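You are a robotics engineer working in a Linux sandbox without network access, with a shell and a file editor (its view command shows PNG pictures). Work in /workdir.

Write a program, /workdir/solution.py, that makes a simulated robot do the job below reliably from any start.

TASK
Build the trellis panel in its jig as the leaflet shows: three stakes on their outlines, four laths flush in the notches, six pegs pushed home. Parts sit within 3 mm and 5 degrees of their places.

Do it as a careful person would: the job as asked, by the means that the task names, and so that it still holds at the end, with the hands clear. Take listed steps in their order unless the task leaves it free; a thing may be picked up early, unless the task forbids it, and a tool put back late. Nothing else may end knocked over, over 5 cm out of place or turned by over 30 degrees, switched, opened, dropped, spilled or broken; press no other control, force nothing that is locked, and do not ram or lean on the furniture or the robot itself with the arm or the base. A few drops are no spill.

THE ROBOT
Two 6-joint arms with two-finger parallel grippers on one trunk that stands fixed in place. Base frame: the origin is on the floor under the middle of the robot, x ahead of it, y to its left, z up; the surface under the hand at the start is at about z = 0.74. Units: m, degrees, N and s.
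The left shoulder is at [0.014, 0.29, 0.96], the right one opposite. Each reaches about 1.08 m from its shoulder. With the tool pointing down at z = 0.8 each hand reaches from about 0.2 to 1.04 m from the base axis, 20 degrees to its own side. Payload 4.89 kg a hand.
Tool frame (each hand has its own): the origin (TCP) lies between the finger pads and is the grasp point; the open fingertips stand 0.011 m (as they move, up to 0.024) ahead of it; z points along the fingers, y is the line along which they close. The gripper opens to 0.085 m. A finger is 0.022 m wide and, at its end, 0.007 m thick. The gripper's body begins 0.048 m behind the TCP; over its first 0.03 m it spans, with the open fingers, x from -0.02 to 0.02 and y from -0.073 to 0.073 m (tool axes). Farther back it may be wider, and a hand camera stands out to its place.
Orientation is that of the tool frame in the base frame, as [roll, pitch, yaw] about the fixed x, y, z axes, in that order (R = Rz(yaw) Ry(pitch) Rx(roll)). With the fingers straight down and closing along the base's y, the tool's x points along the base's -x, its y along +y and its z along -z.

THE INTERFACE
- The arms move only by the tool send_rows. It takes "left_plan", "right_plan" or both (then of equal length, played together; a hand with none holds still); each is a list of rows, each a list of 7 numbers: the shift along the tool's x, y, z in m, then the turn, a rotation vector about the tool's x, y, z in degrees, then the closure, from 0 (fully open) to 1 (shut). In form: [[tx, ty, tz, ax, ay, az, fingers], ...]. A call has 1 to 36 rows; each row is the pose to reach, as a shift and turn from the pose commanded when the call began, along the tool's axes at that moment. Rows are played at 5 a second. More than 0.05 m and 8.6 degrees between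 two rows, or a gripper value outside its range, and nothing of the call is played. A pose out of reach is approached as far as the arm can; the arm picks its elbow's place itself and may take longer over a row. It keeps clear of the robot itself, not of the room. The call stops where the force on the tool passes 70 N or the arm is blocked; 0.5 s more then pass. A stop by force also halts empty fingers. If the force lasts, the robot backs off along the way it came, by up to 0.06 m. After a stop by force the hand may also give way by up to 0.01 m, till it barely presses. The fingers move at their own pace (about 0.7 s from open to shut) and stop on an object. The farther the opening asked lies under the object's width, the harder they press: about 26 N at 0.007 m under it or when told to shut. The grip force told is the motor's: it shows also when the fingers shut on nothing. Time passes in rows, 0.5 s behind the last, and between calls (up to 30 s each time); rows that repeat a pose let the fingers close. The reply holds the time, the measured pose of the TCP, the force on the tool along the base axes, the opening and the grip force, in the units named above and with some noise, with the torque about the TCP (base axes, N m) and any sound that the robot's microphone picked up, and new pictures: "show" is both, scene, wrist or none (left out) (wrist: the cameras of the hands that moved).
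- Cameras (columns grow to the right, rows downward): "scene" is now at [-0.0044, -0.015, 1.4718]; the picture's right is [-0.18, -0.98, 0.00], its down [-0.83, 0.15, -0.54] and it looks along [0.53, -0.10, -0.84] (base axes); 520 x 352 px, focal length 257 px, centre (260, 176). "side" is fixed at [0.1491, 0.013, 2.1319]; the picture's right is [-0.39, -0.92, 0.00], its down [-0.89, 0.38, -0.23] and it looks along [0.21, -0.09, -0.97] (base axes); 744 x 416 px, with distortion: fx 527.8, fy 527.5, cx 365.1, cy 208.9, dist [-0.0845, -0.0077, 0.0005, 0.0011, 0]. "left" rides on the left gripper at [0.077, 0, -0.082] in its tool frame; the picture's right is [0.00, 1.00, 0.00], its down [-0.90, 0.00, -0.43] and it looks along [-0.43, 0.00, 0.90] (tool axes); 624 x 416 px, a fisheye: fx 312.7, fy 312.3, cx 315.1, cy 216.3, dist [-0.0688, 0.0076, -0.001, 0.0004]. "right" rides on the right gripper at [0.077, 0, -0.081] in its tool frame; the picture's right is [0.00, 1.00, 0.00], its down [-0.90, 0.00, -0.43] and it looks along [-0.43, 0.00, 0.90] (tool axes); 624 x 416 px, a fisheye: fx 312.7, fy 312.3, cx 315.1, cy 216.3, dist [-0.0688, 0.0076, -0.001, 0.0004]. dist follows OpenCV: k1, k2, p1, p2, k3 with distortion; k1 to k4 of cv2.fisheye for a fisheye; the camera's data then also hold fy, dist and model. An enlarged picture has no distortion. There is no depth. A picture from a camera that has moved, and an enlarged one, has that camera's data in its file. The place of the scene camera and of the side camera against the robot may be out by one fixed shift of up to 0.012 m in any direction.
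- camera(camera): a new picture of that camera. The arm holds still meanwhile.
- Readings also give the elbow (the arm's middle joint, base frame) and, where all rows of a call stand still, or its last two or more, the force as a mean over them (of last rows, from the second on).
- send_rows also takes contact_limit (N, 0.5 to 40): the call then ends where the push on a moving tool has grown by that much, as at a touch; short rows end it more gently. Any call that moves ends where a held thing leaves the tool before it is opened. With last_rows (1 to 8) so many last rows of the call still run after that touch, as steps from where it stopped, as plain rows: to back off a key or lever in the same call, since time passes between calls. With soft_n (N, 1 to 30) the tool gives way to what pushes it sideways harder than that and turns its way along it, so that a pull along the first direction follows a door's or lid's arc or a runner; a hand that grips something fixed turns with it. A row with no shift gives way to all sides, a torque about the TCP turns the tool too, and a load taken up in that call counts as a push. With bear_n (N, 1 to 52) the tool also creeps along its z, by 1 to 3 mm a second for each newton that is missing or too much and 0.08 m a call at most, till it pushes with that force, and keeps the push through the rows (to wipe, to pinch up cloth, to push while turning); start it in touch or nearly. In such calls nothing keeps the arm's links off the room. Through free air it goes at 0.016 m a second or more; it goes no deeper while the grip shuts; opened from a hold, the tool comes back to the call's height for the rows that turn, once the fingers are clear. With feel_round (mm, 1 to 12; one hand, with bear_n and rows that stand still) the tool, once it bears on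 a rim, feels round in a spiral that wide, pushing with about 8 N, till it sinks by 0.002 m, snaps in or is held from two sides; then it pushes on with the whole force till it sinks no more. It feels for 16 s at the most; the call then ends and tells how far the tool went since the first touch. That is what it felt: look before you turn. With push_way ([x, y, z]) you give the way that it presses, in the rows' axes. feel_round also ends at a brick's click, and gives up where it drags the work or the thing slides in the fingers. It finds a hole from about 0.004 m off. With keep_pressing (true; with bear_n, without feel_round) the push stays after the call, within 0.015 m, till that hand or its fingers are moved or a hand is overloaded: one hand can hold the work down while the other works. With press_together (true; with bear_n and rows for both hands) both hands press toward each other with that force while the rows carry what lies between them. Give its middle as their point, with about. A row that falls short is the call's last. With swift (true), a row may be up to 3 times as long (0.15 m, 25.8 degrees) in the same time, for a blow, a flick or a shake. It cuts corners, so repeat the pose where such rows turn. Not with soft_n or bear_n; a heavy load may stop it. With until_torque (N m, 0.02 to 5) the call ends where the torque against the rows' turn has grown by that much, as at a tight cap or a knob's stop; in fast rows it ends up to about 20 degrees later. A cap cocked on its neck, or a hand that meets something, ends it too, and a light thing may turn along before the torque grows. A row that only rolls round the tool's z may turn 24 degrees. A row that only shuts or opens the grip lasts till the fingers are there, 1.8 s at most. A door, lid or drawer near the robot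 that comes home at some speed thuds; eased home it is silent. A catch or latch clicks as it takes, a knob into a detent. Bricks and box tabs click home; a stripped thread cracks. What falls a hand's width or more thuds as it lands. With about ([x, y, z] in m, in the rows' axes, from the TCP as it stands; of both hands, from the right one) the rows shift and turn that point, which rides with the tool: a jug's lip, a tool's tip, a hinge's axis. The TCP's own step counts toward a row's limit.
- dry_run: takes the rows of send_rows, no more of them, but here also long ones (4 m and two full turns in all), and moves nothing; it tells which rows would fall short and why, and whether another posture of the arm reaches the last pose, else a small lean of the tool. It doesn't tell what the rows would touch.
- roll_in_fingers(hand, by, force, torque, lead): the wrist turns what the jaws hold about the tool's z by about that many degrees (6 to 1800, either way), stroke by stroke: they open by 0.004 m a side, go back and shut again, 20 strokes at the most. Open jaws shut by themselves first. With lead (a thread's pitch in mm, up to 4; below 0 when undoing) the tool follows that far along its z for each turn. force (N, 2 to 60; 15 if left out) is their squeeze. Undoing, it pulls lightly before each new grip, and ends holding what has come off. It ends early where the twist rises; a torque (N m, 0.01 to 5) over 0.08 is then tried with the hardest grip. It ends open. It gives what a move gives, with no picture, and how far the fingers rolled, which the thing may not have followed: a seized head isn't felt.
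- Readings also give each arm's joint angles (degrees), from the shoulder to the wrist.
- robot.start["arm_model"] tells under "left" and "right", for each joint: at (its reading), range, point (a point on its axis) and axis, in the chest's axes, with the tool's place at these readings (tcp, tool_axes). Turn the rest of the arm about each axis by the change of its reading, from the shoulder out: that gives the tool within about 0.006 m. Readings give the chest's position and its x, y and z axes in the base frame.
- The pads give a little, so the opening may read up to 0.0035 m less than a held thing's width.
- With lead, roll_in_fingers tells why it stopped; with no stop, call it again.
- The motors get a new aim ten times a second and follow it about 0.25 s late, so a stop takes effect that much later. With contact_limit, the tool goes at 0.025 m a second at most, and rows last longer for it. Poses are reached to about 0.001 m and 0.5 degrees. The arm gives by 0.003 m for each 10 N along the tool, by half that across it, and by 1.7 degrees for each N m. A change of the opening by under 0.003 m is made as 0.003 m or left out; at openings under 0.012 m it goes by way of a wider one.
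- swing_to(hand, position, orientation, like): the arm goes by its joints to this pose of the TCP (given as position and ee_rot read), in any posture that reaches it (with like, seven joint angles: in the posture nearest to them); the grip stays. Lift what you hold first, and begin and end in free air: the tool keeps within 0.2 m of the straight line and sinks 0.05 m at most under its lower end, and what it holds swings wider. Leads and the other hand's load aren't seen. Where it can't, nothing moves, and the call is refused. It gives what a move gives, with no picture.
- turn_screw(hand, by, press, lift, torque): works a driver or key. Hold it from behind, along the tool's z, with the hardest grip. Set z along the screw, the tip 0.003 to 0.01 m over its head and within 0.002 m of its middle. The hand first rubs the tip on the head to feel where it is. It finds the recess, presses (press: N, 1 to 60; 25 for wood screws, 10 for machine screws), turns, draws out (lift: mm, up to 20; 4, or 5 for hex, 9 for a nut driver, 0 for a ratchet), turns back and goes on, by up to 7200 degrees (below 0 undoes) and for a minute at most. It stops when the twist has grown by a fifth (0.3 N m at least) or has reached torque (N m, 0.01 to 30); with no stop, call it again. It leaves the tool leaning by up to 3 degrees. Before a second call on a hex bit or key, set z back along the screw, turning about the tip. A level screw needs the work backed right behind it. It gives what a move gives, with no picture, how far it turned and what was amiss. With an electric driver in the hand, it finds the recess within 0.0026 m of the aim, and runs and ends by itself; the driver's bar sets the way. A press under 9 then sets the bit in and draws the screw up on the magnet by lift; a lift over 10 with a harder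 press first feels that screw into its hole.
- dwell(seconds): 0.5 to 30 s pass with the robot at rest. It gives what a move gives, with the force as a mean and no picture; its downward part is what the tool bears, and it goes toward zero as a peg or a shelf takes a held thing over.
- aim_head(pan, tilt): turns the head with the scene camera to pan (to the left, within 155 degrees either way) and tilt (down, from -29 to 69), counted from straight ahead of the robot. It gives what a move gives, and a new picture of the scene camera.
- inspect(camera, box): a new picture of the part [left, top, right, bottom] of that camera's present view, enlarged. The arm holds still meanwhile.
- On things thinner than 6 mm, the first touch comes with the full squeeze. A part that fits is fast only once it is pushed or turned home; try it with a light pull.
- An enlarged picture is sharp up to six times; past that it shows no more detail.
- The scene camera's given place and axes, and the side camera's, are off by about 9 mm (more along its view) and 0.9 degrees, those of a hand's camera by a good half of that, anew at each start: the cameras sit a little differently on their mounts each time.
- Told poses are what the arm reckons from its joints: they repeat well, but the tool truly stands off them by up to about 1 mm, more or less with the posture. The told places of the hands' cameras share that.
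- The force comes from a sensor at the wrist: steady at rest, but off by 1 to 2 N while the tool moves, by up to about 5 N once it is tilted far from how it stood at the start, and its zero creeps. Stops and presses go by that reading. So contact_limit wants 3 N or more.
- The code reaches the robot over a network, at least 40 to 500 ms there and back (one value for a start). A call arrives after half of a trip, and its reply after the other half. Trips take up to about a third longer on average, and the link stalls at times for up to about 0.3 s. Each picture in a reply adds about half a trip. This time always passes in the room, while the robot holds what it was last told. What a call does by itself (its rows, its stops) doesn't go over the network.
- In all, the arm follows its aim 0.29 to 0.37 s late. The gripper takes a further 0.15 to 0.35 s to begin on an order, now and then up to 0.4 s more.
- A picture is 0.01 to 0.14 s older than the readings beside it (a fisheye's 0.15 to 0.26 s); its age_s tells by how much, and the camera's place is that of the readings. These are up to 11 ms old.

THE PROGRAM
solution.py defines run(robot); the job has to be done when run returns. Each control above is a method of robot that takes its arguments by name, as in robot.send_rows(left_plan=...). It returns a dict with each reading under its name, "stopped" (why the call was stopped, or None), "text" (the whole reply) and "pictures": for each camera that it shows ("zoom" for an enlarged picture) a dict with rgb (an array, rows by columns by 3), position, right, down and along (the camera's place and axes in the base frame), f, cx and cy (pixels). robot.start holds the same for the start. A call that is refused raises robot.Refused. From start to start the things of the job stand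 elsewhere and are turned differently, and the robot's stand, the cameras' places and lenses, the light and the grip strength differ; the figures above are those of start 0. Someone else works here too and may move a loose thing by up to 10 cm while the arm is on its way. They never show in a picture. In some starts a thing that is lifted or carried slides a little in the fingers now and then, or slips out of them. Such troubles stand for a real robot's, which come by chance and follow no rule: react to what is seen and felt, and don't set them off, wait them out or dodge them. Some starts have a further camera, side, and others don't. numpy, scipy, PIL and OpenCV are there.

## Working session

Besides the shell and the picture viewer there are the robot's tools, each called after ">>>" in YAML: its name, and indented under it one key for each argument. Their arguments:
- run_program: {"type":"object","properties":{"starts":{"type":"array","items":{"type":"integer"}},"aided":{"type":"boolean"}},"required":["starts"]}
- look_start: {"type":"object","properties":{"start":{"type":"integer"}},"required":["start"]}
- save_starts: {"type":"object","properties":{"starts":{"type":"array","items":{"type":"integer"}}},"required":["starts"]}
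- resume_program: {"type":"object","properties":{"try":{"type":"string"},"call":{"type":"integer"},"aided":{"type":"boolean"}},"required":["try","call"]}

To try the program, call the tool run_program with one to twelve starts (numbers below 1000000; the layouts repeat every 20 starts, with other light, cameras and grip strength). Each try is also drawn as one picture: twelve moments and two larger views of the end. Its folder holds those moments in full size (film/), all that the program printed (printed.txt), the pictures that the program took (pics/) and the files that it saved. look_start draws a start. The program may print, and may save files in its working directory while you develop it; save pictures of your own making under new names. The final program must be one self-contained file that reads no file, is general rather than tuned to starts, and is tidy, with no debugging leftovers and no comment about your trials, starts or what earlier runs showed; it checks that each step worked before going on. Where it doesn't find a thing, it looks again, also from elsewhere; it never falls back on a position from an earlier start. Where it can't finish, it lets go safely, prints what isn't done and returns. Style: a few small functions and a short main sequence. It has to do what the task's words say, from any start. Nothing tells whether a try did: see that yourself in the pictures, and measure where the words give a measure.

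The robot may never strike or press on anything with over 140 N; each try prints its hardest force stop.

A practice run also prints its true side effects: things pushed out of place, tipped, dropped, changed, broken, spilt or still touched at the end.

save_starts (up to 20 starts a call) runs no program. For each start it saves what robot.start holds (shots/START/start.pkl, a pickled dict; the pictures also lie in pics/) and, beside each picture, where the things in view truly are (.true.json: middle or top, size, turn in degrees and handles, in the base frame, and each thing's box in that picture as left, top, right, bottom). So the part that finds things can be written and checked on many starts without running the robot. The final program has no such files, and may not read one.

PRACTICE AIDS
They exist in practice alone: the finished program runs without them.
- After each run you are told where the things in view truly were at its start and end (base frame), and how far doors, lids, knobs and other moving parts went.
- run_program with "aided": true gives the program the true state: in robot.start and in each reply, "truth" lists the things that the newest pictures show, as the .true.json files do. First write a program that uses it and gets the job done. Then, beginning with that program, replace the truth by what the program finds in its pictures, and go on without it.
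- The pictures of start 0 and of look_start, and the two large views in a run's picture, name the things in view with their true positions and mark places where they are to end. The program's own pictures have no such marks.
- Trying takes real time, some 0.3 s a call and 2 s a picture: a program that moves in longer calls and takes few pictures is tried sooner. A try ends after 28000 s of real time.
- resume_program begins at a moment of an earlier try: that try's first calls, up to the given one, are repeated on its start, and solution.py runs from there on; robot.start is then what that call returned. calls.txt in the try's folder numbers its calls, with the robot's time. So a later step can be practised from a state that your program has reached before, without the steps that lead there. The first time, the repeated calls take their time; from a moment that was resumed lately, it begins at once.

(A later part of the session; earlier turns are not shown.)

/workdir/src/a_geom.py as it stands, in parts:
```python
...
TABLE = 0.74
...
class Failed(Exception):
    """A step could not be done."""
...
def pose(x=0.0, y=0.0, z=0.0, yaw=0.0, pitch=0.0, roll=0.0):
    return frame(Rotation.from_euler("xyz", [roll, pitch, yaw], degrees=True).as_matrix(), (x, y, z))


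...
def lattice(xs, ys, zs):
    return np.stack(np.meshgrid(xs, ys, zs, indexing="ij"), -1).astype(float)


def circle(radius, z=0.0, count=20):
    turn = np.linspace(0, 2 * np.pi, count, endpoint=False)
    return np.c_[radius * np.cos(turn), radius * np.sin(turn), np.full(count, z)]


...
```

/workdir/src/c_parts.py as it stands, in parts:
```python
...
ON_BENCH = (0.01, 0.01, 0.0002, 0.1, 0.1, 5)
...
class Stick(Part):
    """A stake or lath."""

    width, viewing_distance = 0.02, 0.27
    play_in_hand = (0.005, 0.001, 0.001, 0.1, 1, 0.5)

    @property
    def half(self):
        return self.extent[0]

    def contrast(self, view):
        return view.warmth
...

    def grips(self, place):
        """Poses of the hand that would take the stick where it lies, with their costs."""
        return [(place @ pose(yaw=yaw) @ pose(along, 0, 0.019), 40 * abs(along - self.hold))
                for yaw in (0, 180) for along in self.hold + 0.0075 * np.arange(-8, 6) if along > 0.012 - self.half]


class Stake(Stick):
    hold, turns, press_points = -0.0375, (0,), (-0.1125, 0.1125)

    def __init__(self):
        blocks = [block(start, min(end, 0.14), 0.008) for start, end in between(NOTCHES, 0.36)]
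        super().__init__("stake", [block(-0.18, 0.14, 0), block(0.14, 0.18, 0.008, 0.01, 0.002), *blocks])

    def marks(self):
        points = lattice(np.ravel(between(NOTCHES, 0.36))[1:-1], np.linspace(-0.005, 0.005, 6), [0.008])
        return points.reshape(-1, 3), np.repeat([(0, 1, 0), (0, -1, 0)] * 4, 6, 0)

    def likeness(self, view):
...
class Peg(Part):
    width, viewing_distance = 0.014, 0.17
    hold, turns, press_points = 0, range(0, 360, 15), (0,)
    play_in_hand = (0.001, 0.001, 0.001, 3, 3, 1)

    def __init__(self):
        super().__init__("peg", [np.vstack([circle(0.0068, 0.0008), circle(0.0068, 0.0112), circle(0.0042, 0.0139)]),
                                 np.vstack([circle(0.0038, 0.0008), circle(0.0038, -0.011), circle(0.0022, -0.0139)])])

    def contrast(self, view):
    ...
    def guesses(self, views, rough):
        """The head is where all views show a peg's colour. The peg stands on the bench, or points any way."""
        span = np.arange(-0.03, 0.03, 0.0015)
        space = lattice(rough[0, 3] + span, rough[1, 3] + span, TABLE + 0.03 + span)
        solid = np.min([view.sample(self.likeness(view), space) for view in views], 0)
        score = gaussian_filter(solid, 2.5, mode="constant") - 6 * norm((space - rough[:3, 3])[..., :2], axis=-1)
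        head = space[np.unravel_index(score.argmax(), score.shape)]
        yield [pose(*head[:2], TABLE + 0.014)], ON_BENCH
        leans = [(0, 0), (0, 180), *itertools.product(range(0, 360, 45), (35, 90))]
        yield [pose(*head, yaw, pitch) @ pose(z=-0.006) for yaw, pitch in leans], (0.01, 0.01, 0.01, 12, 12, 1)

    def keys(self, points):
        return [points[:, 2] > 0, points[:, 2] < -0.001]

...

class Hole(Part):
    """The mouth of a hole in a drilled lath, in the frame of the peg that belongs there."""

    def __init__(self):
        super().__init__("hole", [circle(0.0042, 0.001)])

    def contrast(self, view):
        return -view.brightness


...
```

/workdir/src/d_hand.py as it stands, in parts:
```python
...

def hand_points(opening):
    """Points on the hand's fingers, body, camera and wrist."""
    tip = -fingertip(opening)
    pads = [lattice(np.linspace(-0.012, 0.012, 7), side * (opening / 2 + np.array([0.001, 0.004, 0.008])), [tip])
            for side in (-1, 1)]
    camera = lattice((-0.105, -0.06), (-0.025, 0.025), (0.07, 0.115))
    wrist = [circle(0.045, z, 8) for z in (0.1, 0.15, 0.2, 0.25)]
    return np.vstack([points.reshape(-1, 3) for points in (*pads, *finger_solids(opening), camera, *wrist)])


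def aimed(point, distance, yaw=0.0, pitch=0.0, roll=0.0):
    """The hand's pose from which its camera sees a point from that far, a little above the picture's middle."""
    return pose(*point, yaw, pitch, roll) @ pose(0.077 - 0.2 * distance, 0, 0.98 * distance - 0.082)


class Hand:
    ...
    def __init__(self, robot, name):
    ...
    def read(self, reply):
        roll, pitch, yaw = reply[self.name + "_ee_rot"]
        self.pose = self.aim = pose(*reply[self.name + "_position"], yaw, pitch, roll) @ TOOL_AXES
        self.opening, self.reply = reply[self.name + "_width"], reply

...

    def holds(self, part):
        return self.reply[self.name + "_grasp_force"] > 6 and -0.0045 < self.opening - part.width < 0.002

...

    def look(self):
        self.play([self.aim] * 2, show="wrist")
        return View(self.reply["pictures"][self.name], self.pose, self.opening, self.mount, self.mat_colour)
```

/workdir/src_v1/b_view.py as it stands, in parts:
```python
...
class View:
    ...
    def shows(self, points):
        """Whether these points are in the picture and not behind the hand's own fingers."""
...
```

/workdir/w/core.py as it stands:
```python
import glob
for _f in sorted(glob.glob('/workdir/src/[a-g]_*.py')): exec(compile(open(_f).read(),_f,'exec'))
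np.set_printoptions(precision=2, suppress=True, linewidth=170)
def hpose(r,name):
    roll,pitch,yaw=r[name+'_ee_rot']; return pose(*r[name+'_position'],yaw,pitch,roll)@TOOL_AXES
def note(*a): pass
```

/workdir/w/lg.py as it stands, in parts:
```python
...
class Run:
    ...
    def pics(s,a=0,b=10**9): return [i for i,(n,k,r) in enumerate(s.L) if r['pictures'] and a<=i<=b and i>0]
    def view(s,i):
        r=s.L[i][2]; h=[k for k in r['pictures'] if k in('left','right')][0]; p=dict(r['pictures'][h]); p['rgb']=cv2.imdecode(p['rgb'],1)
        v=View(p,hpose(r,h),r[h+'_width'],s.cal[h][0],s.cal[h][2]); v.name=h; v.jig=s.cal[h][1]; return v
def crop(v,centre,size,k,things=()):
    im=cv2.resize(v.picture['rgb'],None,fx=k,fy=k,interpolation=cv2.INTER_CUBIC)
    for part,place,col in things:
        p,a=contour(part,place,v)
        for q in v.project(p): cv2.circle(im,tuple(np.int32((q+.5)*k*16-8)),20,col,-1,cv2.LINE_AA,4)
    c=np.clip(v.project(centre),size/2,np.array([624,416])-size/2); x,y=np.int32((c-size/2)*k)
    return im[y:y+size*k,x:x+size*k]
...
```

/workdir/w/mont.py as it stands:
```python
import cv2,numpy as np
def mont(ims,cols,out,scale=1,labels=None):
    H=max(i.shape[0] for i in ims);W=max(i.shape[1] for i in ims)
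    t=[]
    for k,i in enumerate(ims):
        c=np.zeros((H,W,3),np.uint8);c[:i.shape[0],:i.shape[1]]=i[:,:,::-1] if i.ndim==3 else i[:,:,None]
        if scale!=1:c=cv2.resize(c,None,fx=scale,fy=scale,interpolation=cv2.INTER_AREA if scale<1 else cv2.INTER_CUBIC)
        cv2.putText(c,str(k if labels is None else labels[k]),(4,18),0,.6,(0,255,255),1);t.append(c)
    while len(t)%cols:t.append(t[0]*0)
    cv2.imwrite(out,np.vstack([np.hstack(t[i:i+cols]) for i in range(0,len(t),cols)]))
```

View /tmp/a.png

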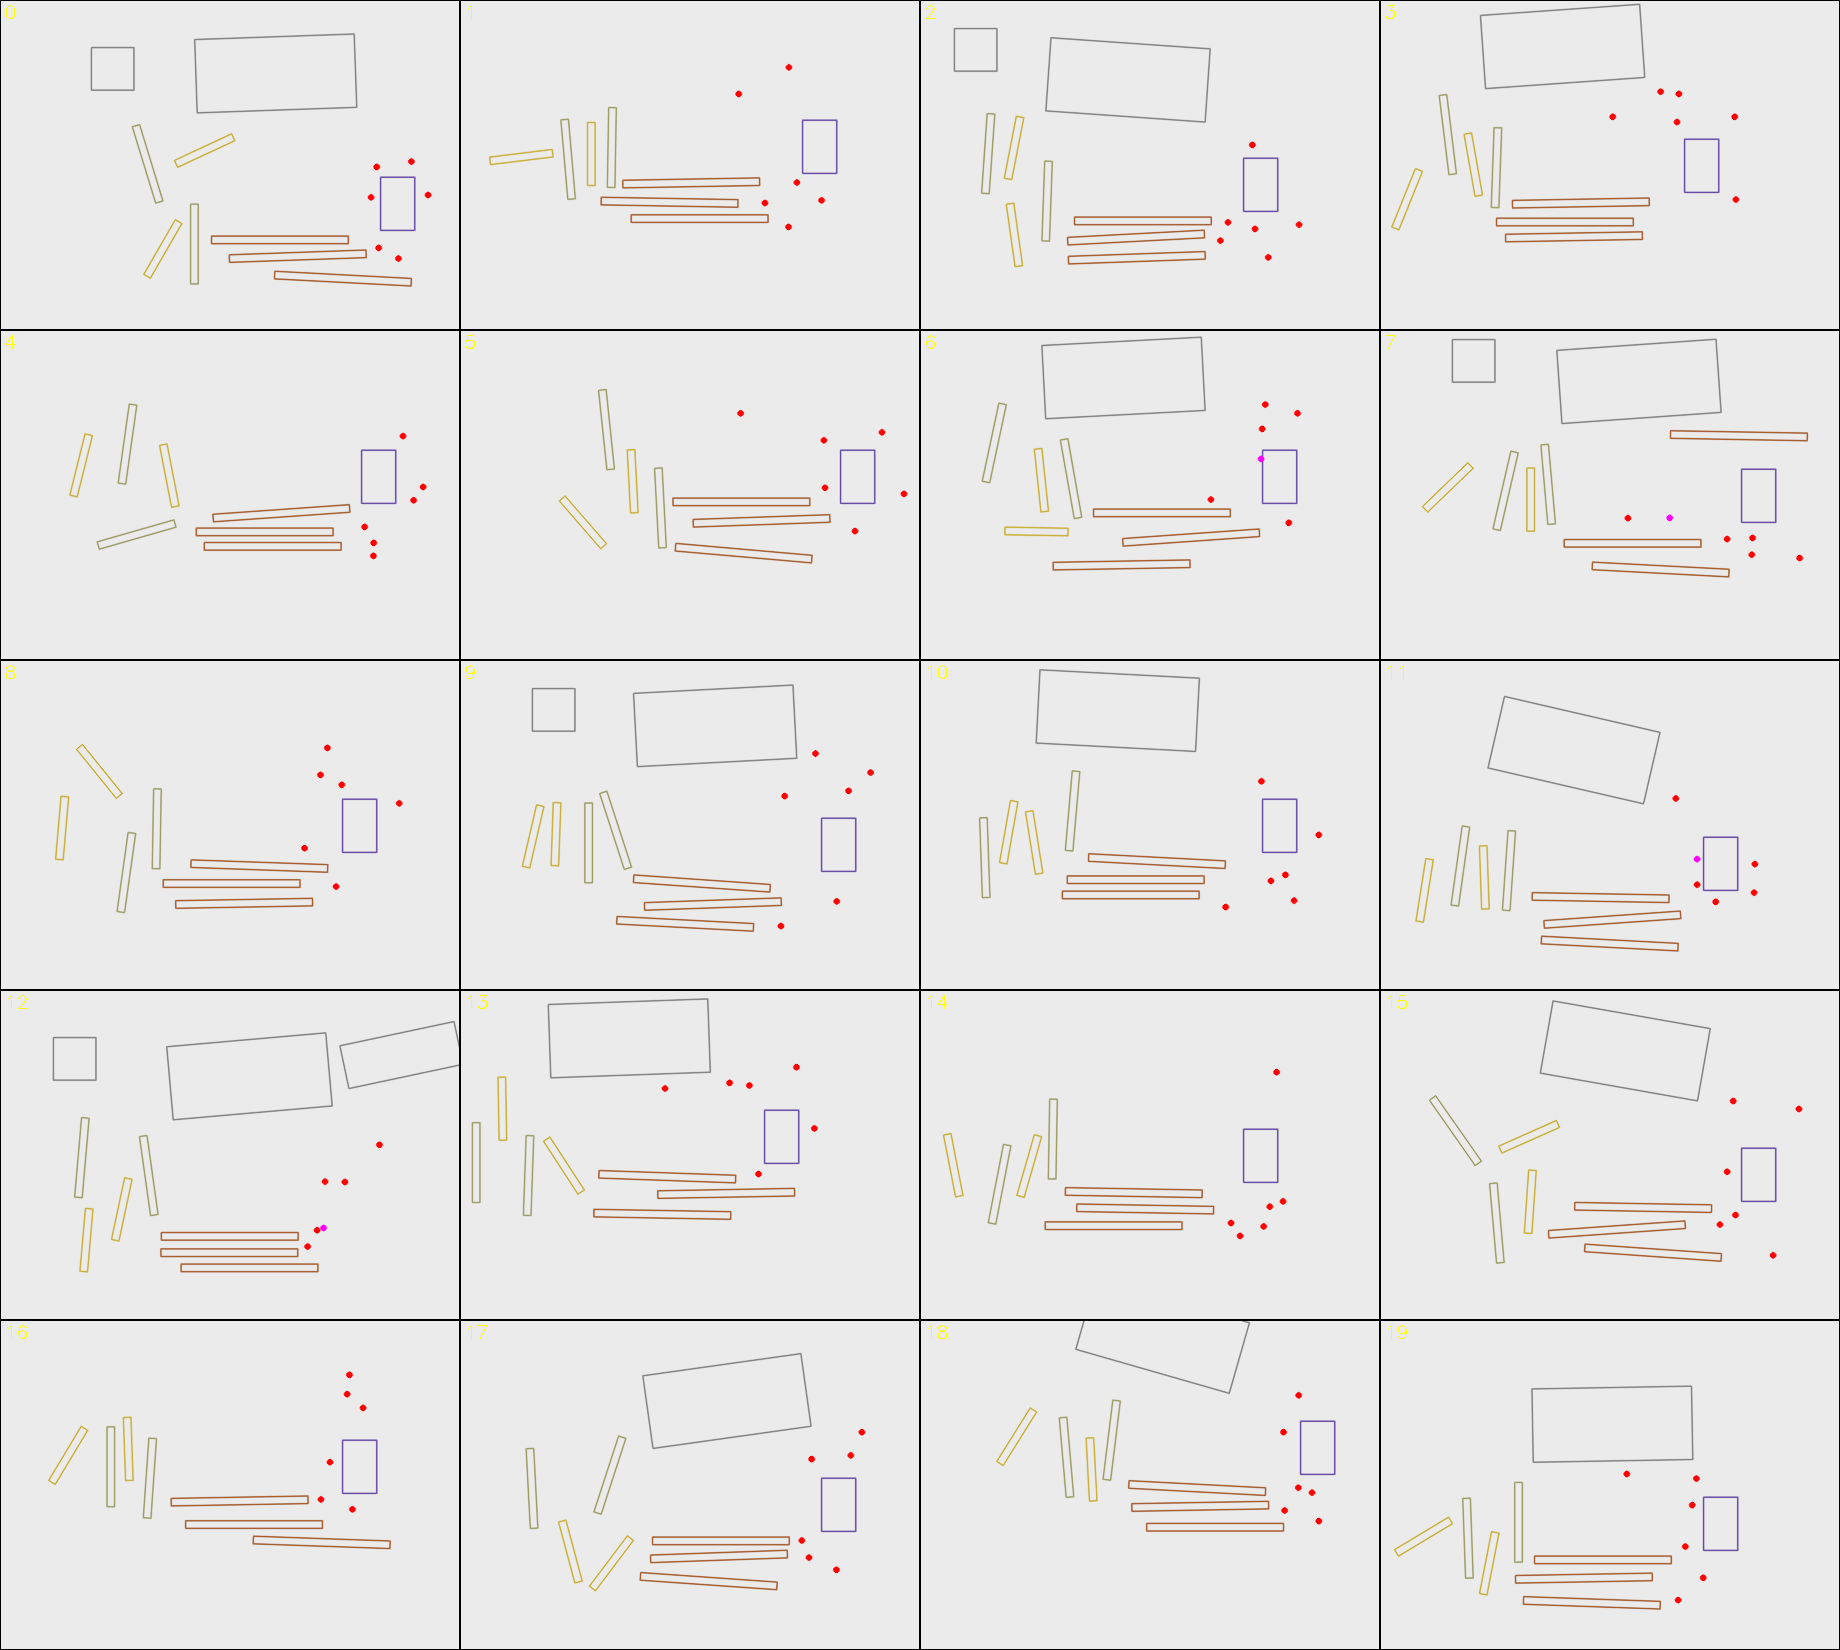

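```bash
cd /workdir && awk '$1>=725 && $1<=790' runs/011_start1/notes.txt | cut -c1-150; sed -n '750,760p' runs/011_start1/calls.txt | cut -c1-200; awk '$1>=744' runs/011_start7/notes.txt | grep -v examined | cut -c1-150 | tail -22
```

```text
725 plans (np.float64(30.2), 'right', -15, np.float64(0.53), 0.019) (np.float64(24.6), 'left', -15, np.float64(1.0), 0.026000000000000002) False
728 hover 0.909
732 !!stop stopped in row 3 (left hand): the held thing left the tool; the commanded pose is now the measured one
734 FAILED stopped in row 3 (left hand): the held thing left the tool
743 examined peg [705.53 -43.66 754.  ] [690.46 -55.35 769.87] -0.049 [-0.05  0.05  1.  ] 0.276
749 examined peg [588.53 -75.16 754.  ] [582.94 -75.81 747.3 ] -15.162 [-1.   -0.   -0.01] 0.924
749 plans (np.float64(5.1), 'right', -15, np.float64(0.53), 0.026000000000000002) False
752 hover 1.0
759 FAILED the right hand didn't get hold of the peg
768 examined peg [713.58 -23.3  754.  ] [724.25  -5.94 784.96] 178.928 [-1.   -0.    0.05] 0.175
774 examined peg [590.58 -77.3  754.  ] [583.28 -75.68 747.27] -15.781 [-1.   -0.    0.01] 0.927
774 plans (np.float64(5.1), 'right', -16, np.float64(0.53), 0.026000000000000002) False
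777 hover 1.0
784 FAILED the right hand didn't get hold of the peg
750 1539.0 s send_rows
751 1541.1 s send_rows
752 1542.2 s send_rows
753 1543.8 s send_rows
754 1545.1 s send_rows
755 1546.4 s send_rows
756 1547.7 s send_rows
757 1549.3 s send_rows
758 1550.6 s send_rows
759 1552.3 s send_rows
760 1555.1 s send_rows
1029 plans (np.float64(21.1), 'right', 1, np.float64(0.53), 0.026000000000000002) (np.float64(0.0), 'left', 1, np.float64(1.0), 0.026000000000000002) 
1032 hover 0.955
1036 grip -0.142 0.014 20.0
1097 plans (np.float64(21.1), 'right', 2, np.float64(0.53), 0.026000000000000002) (np.float64(0.0), 'left', 2, np.float64(1.0), 0.026000000000000002) 
1100 hover 1.0
1106 grip 0.031 0.014 19.8
1167 plans (np.float64(21.1), 'right', 2, np.float64(0.53), 0.026000000000000002) (np.float64(0.0), 'left', 2, np.float64(1.0), 0.026000000000000002) 
1170 hover 0.977
1176 grip 0.753 0.014 20.1
1235 plans (np.float64(21.1), 'right', 2, np.float64(0.53), 0.026000000000000002) (np.float64(0.0), 'left', 2, np.float64(1.0), 0.026000000000000002) 
1238 hover 0.977
1244 grip -0.667 0.014 20.0
1311 plans (np.float64(21.1), 'right', 2, np.float64(0.53), 0.026000000000000002) (np.float64(0.0), 'left', 2, np.float64(1.0), 0.026000000000000002) 
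1314 hover 0.909
1320 grip -0.106 0.014 19.8
1367 plans (np.float64(21.1), 'right', 3, np.float64(0.53), 0.026000000000000002) (np.float64(0.0), 'left', 3, np.float64(1.0), 0.026000000000000002) 
1370 hover 0.955
1376 grip -0.232 0.014 20.0
1437 plans (np.float64(9.1), 'right', 3, np.float64(0.53), 0.026000000000000002) (np.float64(0.0), 'left', 3, np.float64(1.0), 0.026000000000000002) F
1440 hover 0.955
1446 grip 0.3 0.014 20.1
1455 end 3557.6
```

```bash
cd /workdir/w && cat > t6.py <<'E'
from lg import *
R=Run('011_start1')
ids=R.pics(680,760); print(ids)
ims=[crop(R.view(i),np.array([.585,-.06,.747]),130,3) for i in (682,684,686,728,745,747,749,752) if i in ids]
mont(ims,4,'/tmp/a.png')
E
python t6.py
```

```text
[680, 682, 684, 686, 688, 690, 692, 694, 696, 698, 700, 702, 704, 706, 708, 710, 712, 714, 716, 719, 721, 723, 725, 728, 737, 739, 741, 743, 745, 747, 749, 752]
```

View /tmp/a.png

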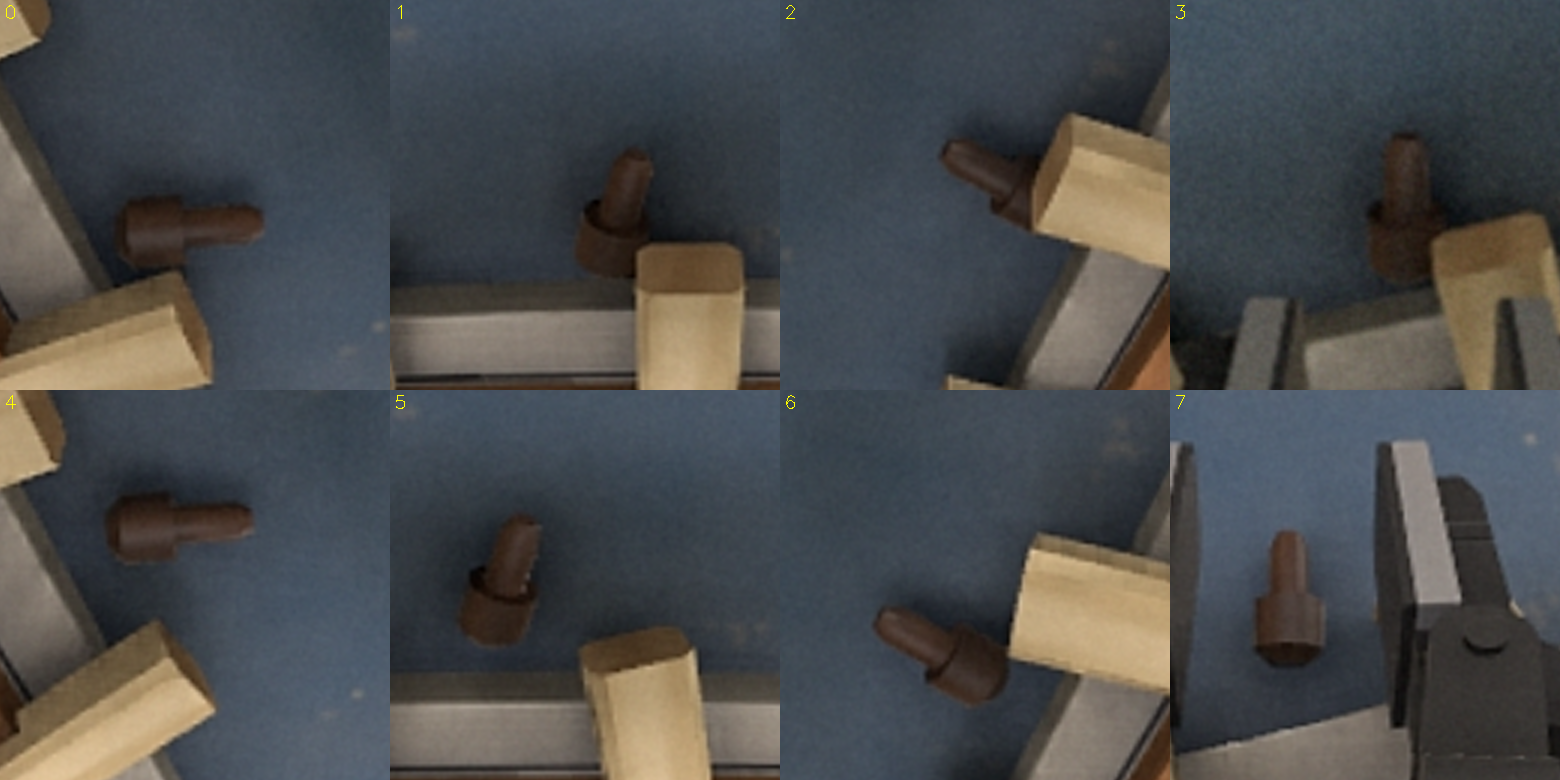

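```bash
cd /workdir && grep -n -B4 -A4 "left the tool" runs/00[5-9]*/notes.txt runs/00[5-8]*/printed.txt 2>/dev/null | grep -v FAILED | cut -c1-190 | head -70
```

```text
runs/009_start1/notes.txt-118-549 plan 0.0 right -0.0 0.026 [ 0.   0.  25.5]
runs/009_start1/notes.txt-119-552 hover 1.0
runs/009_start1/notes.txt-120-557 down 0.175 None
runs/009_start1/notes.txt-121-558 grip 0.014
runs/009_start1/notes.txt:122:561 !!stop stopped in row 1 (right hand): the held thing left the tool; the commanded pose is now the measured one
runs/009_start1/notes.txt-124-571 examined peg [634.3   51.15 765.04] 169.273 [-1.    0.01  0.07] 0.338
runs/009_start1/notes.txt-125-578 examined peg [ 523.64 -345.75  754.23] -0.0 [0. 0. 1.] 0.987
runs/009_start1/notes.txt-126-578 plan 0.0 right -0.0 0.026 [ 0.   0.  25.5]
runs/009_start1/notes.txt-127-581 hover 1.0
--
runs/009_start4/notes.txt-4-55 plan 0.719 right 89.856 0.032 [-37.5   0.   19. ]
runs/009_start4/notes.txt-5-59 hover 0.926
runs/009_start4/notes.txt-6-64 down 0.412 None
runs/009_start4/notes.txt-7-65 grip 0.02
runs/009_start4/notes.txt:8:67 !!stop stopped in row 1 (right hand): the held thing left the tool; the commanded pose is now the measured one
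runs/009_start4/notes.txt-9-67 end 148.8
--
runs/009_start8/notes.txt-22-136 plan 0.713 right 88.175 0.032 [-37.5  -0.   19. ]
runs/009_start8/notes.txt-23-140 hover 0.927
runs/009_start8/notes.txt-24-145 down 0.783 None
runs/009_start8/notes.txt-25-146 grip 0.02
runs/009_start8/notes.txt:26:150 !!stop stopped in row 1 (right hand): the held thing left the tool; the commanded pose is now the measured one
runs/009_start8/notes.txt-28-159 examined stake [587.72 -39.8  760.42] 89.841 [-0.  0.  1.] 0.738
runs/009_start8/notes.txt-29-159 plan 0.72 right 89.841 0.032 [-37.5  -0.   19. ]
runs/009_start8/notes.txt-30-163 hover 0.897
runs/009_start8/notes.txt-31-168 down 0.707 None
```

```bash
cd /workdir/w && cat > t6.py <<'E'
from lg import *
R=Run('011_start7')
ids=R.pics(150,450); print(ids)
sel=[i for i in ids if R.view(i).shows(np.array([[.53,-.046,.75]])).all()]
print(sel)
ims=[crop(R.view(i),np.array([.53,-.046,.75]),110,2) for i in sel[:18]]
mont(ims,6,'/tmp/a.png',labels=sel)
for i in range(186,210):
    r=R.L[i][2]; print(i,np.array(r['right_position'])*1000,r['right_width'],r['right_ft_force'])
E
python t6.py
```

```text
[152, 154, 156, 158, 160, 162, 164, 166, 168, 170, 174, 186, 213, 216, 218, 220, 224, 235, 261, 264, 266, 268, 270, 273, 284, 312, 314, 316, 318, 322, 325, 342, 346, 348, 350, 354, 365, 392, 395, 397, 399, 402, 413, 441, 443, 445, 447]
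[152, 154, 156, 158, 160, 162, 166, 186, 213, 218, 220, 261, 264, 284, 312, 314, 316, 322, 325, 342, 348, 350, 365, 392, 413, 441, 443, 445, 447]
186 [588.9 -53.7 814.1] 0.02 [0.3, 0.9, -0.4]
187 [587.3 -52.8 790.7] 0.02 [1.1, 0.6, 0.5]
188 [587.8 -51.8 791. ] 0.02 [0.7, 0.4, 0.0]
189 [587.8 -52.9 791.2] 0.02 [0.6, 0.6, -0.4]
190 [587.7 -52.1 791.2] 0.02 [0.1, 0.7, -0.2]
191 [588.  -52.5 779. ] 0.02 [0.8, 0.7, 3.3]
192 [588.1 -52.4 777.9] 0.0283 [0.8, 1.1, 0.7]
193 [588.  -52.4 817.8] 0.0283 [-0.2, 0.8, -0.4]
194 [ 586.8 -203.3  821.6] 0.0283 [0.0, 1.0, -0.1]
195 [ 586.9 -203.4  821.7] 0.0 [0.1, 1.0, 0.0]
196 [ 587.7 -202.1  806.7] 0.0 [0.2, 1.4, 0.8]
197 [ 588.1 -203.2  806.8] 0.0 [0.9, 1.1, 0.4]
198 [ 587.7 -202.5  806. ] 0.0 [0.8, 0.8, -0.1]
199 [ 587.7 -202.5  806. ] 0.0 [0.8, 0.9, -0.4]
200 [ 587.3 -202.6  791.9] 0.0 [0.4, 0.8, 1.5]
201 [ 587.  -203.   816.4] 0.0 [0.4, 0.5, -0.2]
202 [ 587.2 -202.9  819.1] 0.0 [0.6, 1.0, -0.6]
203 [586.8  22.7 820.8] 0.0 [1.0, 0.5, -0.1]
204 [588.8  22.2 806.6] 0.0 [0.3, 1.0, 0.4]
205 [587.6  22.5 806.7] 0.0 [0.3, 1.0, 0.5]
206 [587.6  22.2 805.7] 0.0 [0.7, 1.6, -0.2]
207 [587.8  22.3 807. ] 0.0 [0.6, 0.6, -0.1]
208 [587.8  22.5 791.8] 0.0 [-0.3, 0.8, 1.1]
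209 [587.5  22.4 816.1] 0.0 [1.0, 0.9, -0.6]
```

View /tmp/a.png

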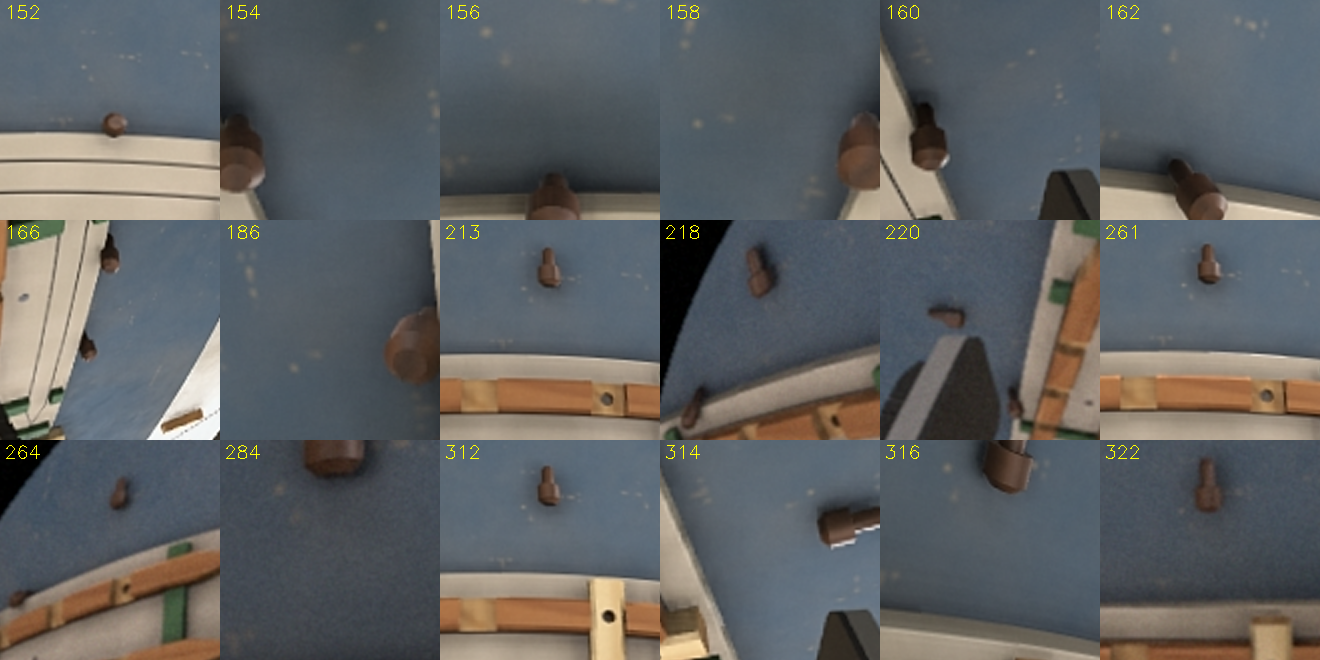

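```bash
cd /workdir && rm -rf src_v2 && cp -r src src_v2 && python - <<'E'
import re
def sub(f,a,b,n=1):
    s=open('src/'+f).read(); assert s.count(a)>=1,(f,a); assert n==0 or s.count(a)==n,(f,a,s.count(a)); open('src/'+f,'w').write(s.replace(a,b))
# ---- parts
sub('c_parts.py','width, viewing_distance = 0.02, 0.27','width, depth, viewing_distance = 0.02, 0.008, 0.27')
sub('c_parts.py','width, viewing_distance = 0.014, 0.17','width, depth, viewing_distance = 0.014, 0.014, 0.17')
sub('c_parts.py','''        super().__init__("peg", [np.vstack([circle(0.0068, 0.0008), circle(0.0068, 0.0112), circle(0.0042, 0.0139)]),
                                 np.vstack([circle(0.0038, 0.0008), circle(0.0038, -0.011), circle(0.0022, -0.0139)])])
''','''        head = [circle(0.0068, -0.0062), circle(0.0068, 0.0042), circle(0.0042, 0.0069)]
        shaft = [circle(0.0038, -0.0062), circle(0.0038, -0.018), circle(0.0022, -0.0209)]
        super().__init__("peg", [np.vstack(head), np.vstack(shaft)])
''')
sub('c_parts.py','yield [pose(*head[:2], TABLE + 0.014)], ON_BENCH','yield [pose(*head[:2], TABLE + 0.021)], ON_BENCH')
sub('c_parts.py','[pose(*head, yaw, pitch) @ pose(z=-0.006) for','[pose(*head, yaw, pitch) @ pose(z=0.001) for')
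sub('c_parts.py','return [points[:, 2] > 0, points[:, 2] < -0.001]','return [points[:, 2] > -0.007, points[:, 2] < -0.008]')
s=open('src/c_parts.py').read()
a=s.index('    def grips(self, place):\n        head, axis'); b=s.index('class Hole')
s=s[:a]+'''    def grips(self, place):
        """A peg is taken by its head; where it lies hemmed in, it may be taken any way round."""
        head, axis = place[:3, 3], place[:3, 2]
        bearing = np.degrees(np.arctan2(axis[1], axis[0]))
        if axis[2] > 0.99:
            stances = [(yaw, 0) for yaw in self.turns]
        else:
            stances = itertools.product((bearing, bearing + 180), (0, -15, 15, -30, 45, 58))
        grips = [(pose(*head, yaw, pitch) @ pose(-along, 0, 0.0185), 60 * abs(along))
                 for yaw, pitch in stances for along in (0, -0.0075, 0.0075)]
        if abs(axis[2]) < 0.3:
            grips += [(pose(*head - 0.007 * axis, bearing + yaw) @ pose(along, 0, 0.0185), 4 + 200 * abs(along))
                      for yaw in range(0, 360, 30) for along in (0, -0.004, 0.004, -0.008, 0.008)]
        return grips


'''+s[b:]
open('src/c_parts.py','w').write(s)
sub('c_parts.py','[circle(0.0042, 0.001)]','[circle(0.0042, -0.006)]')
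# ---- hand
s=open('src/d_hand.py').read()
a=s.index('def hand_points'); b=s.index('def aimed')
s=s[:a]+'''def hand_points(opening):
    """Points on the hand's fingers, body, camera and wrist."""
    camera = lattice((-0.105, -0.06), (-0.025, 0.025), (0.07, 0.115)).reshape(-1, 3)
    wrist = [circle(0.045, z, 8) for z in (0.1, 0.15, 0.2, 0.25)]
    fingers = [np.linspace(*pair, int(norm(pair[1] - pair[0]) / 0.004) + 2)
               for solid in finger_solids(opening) for pair in itertools.combinations(solid, 2)
               if np.isclose(*pair).sum() == 2 or pair[0][0] * pair[1][0] > 0]
    return np.unique(np.vstack([*fingers, camera, *wrist]).round(4), axis=0)


'''+s[b:]
a=s.index('    def holds(self'); b=s.index('    def look(self')
s=s[:a]+'''    def holds(self):
        return self.reply[self.name + "_grasp_force"] > 6 and self.opening > 0.004

    def check_grip(self, part):
        if not self.holds():
            raise Failed(f"the {self.name} hand doesn't hold the {part.name}")

'''+s[b:]
open('src/d_hand.py','w').write(s)
E
cd w && python -c "
from core import *
import time;t=time.time();p=hand_points(.026);print(len(p),time.time()-t)"
```

```text
1022 0.005556344985961914
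```

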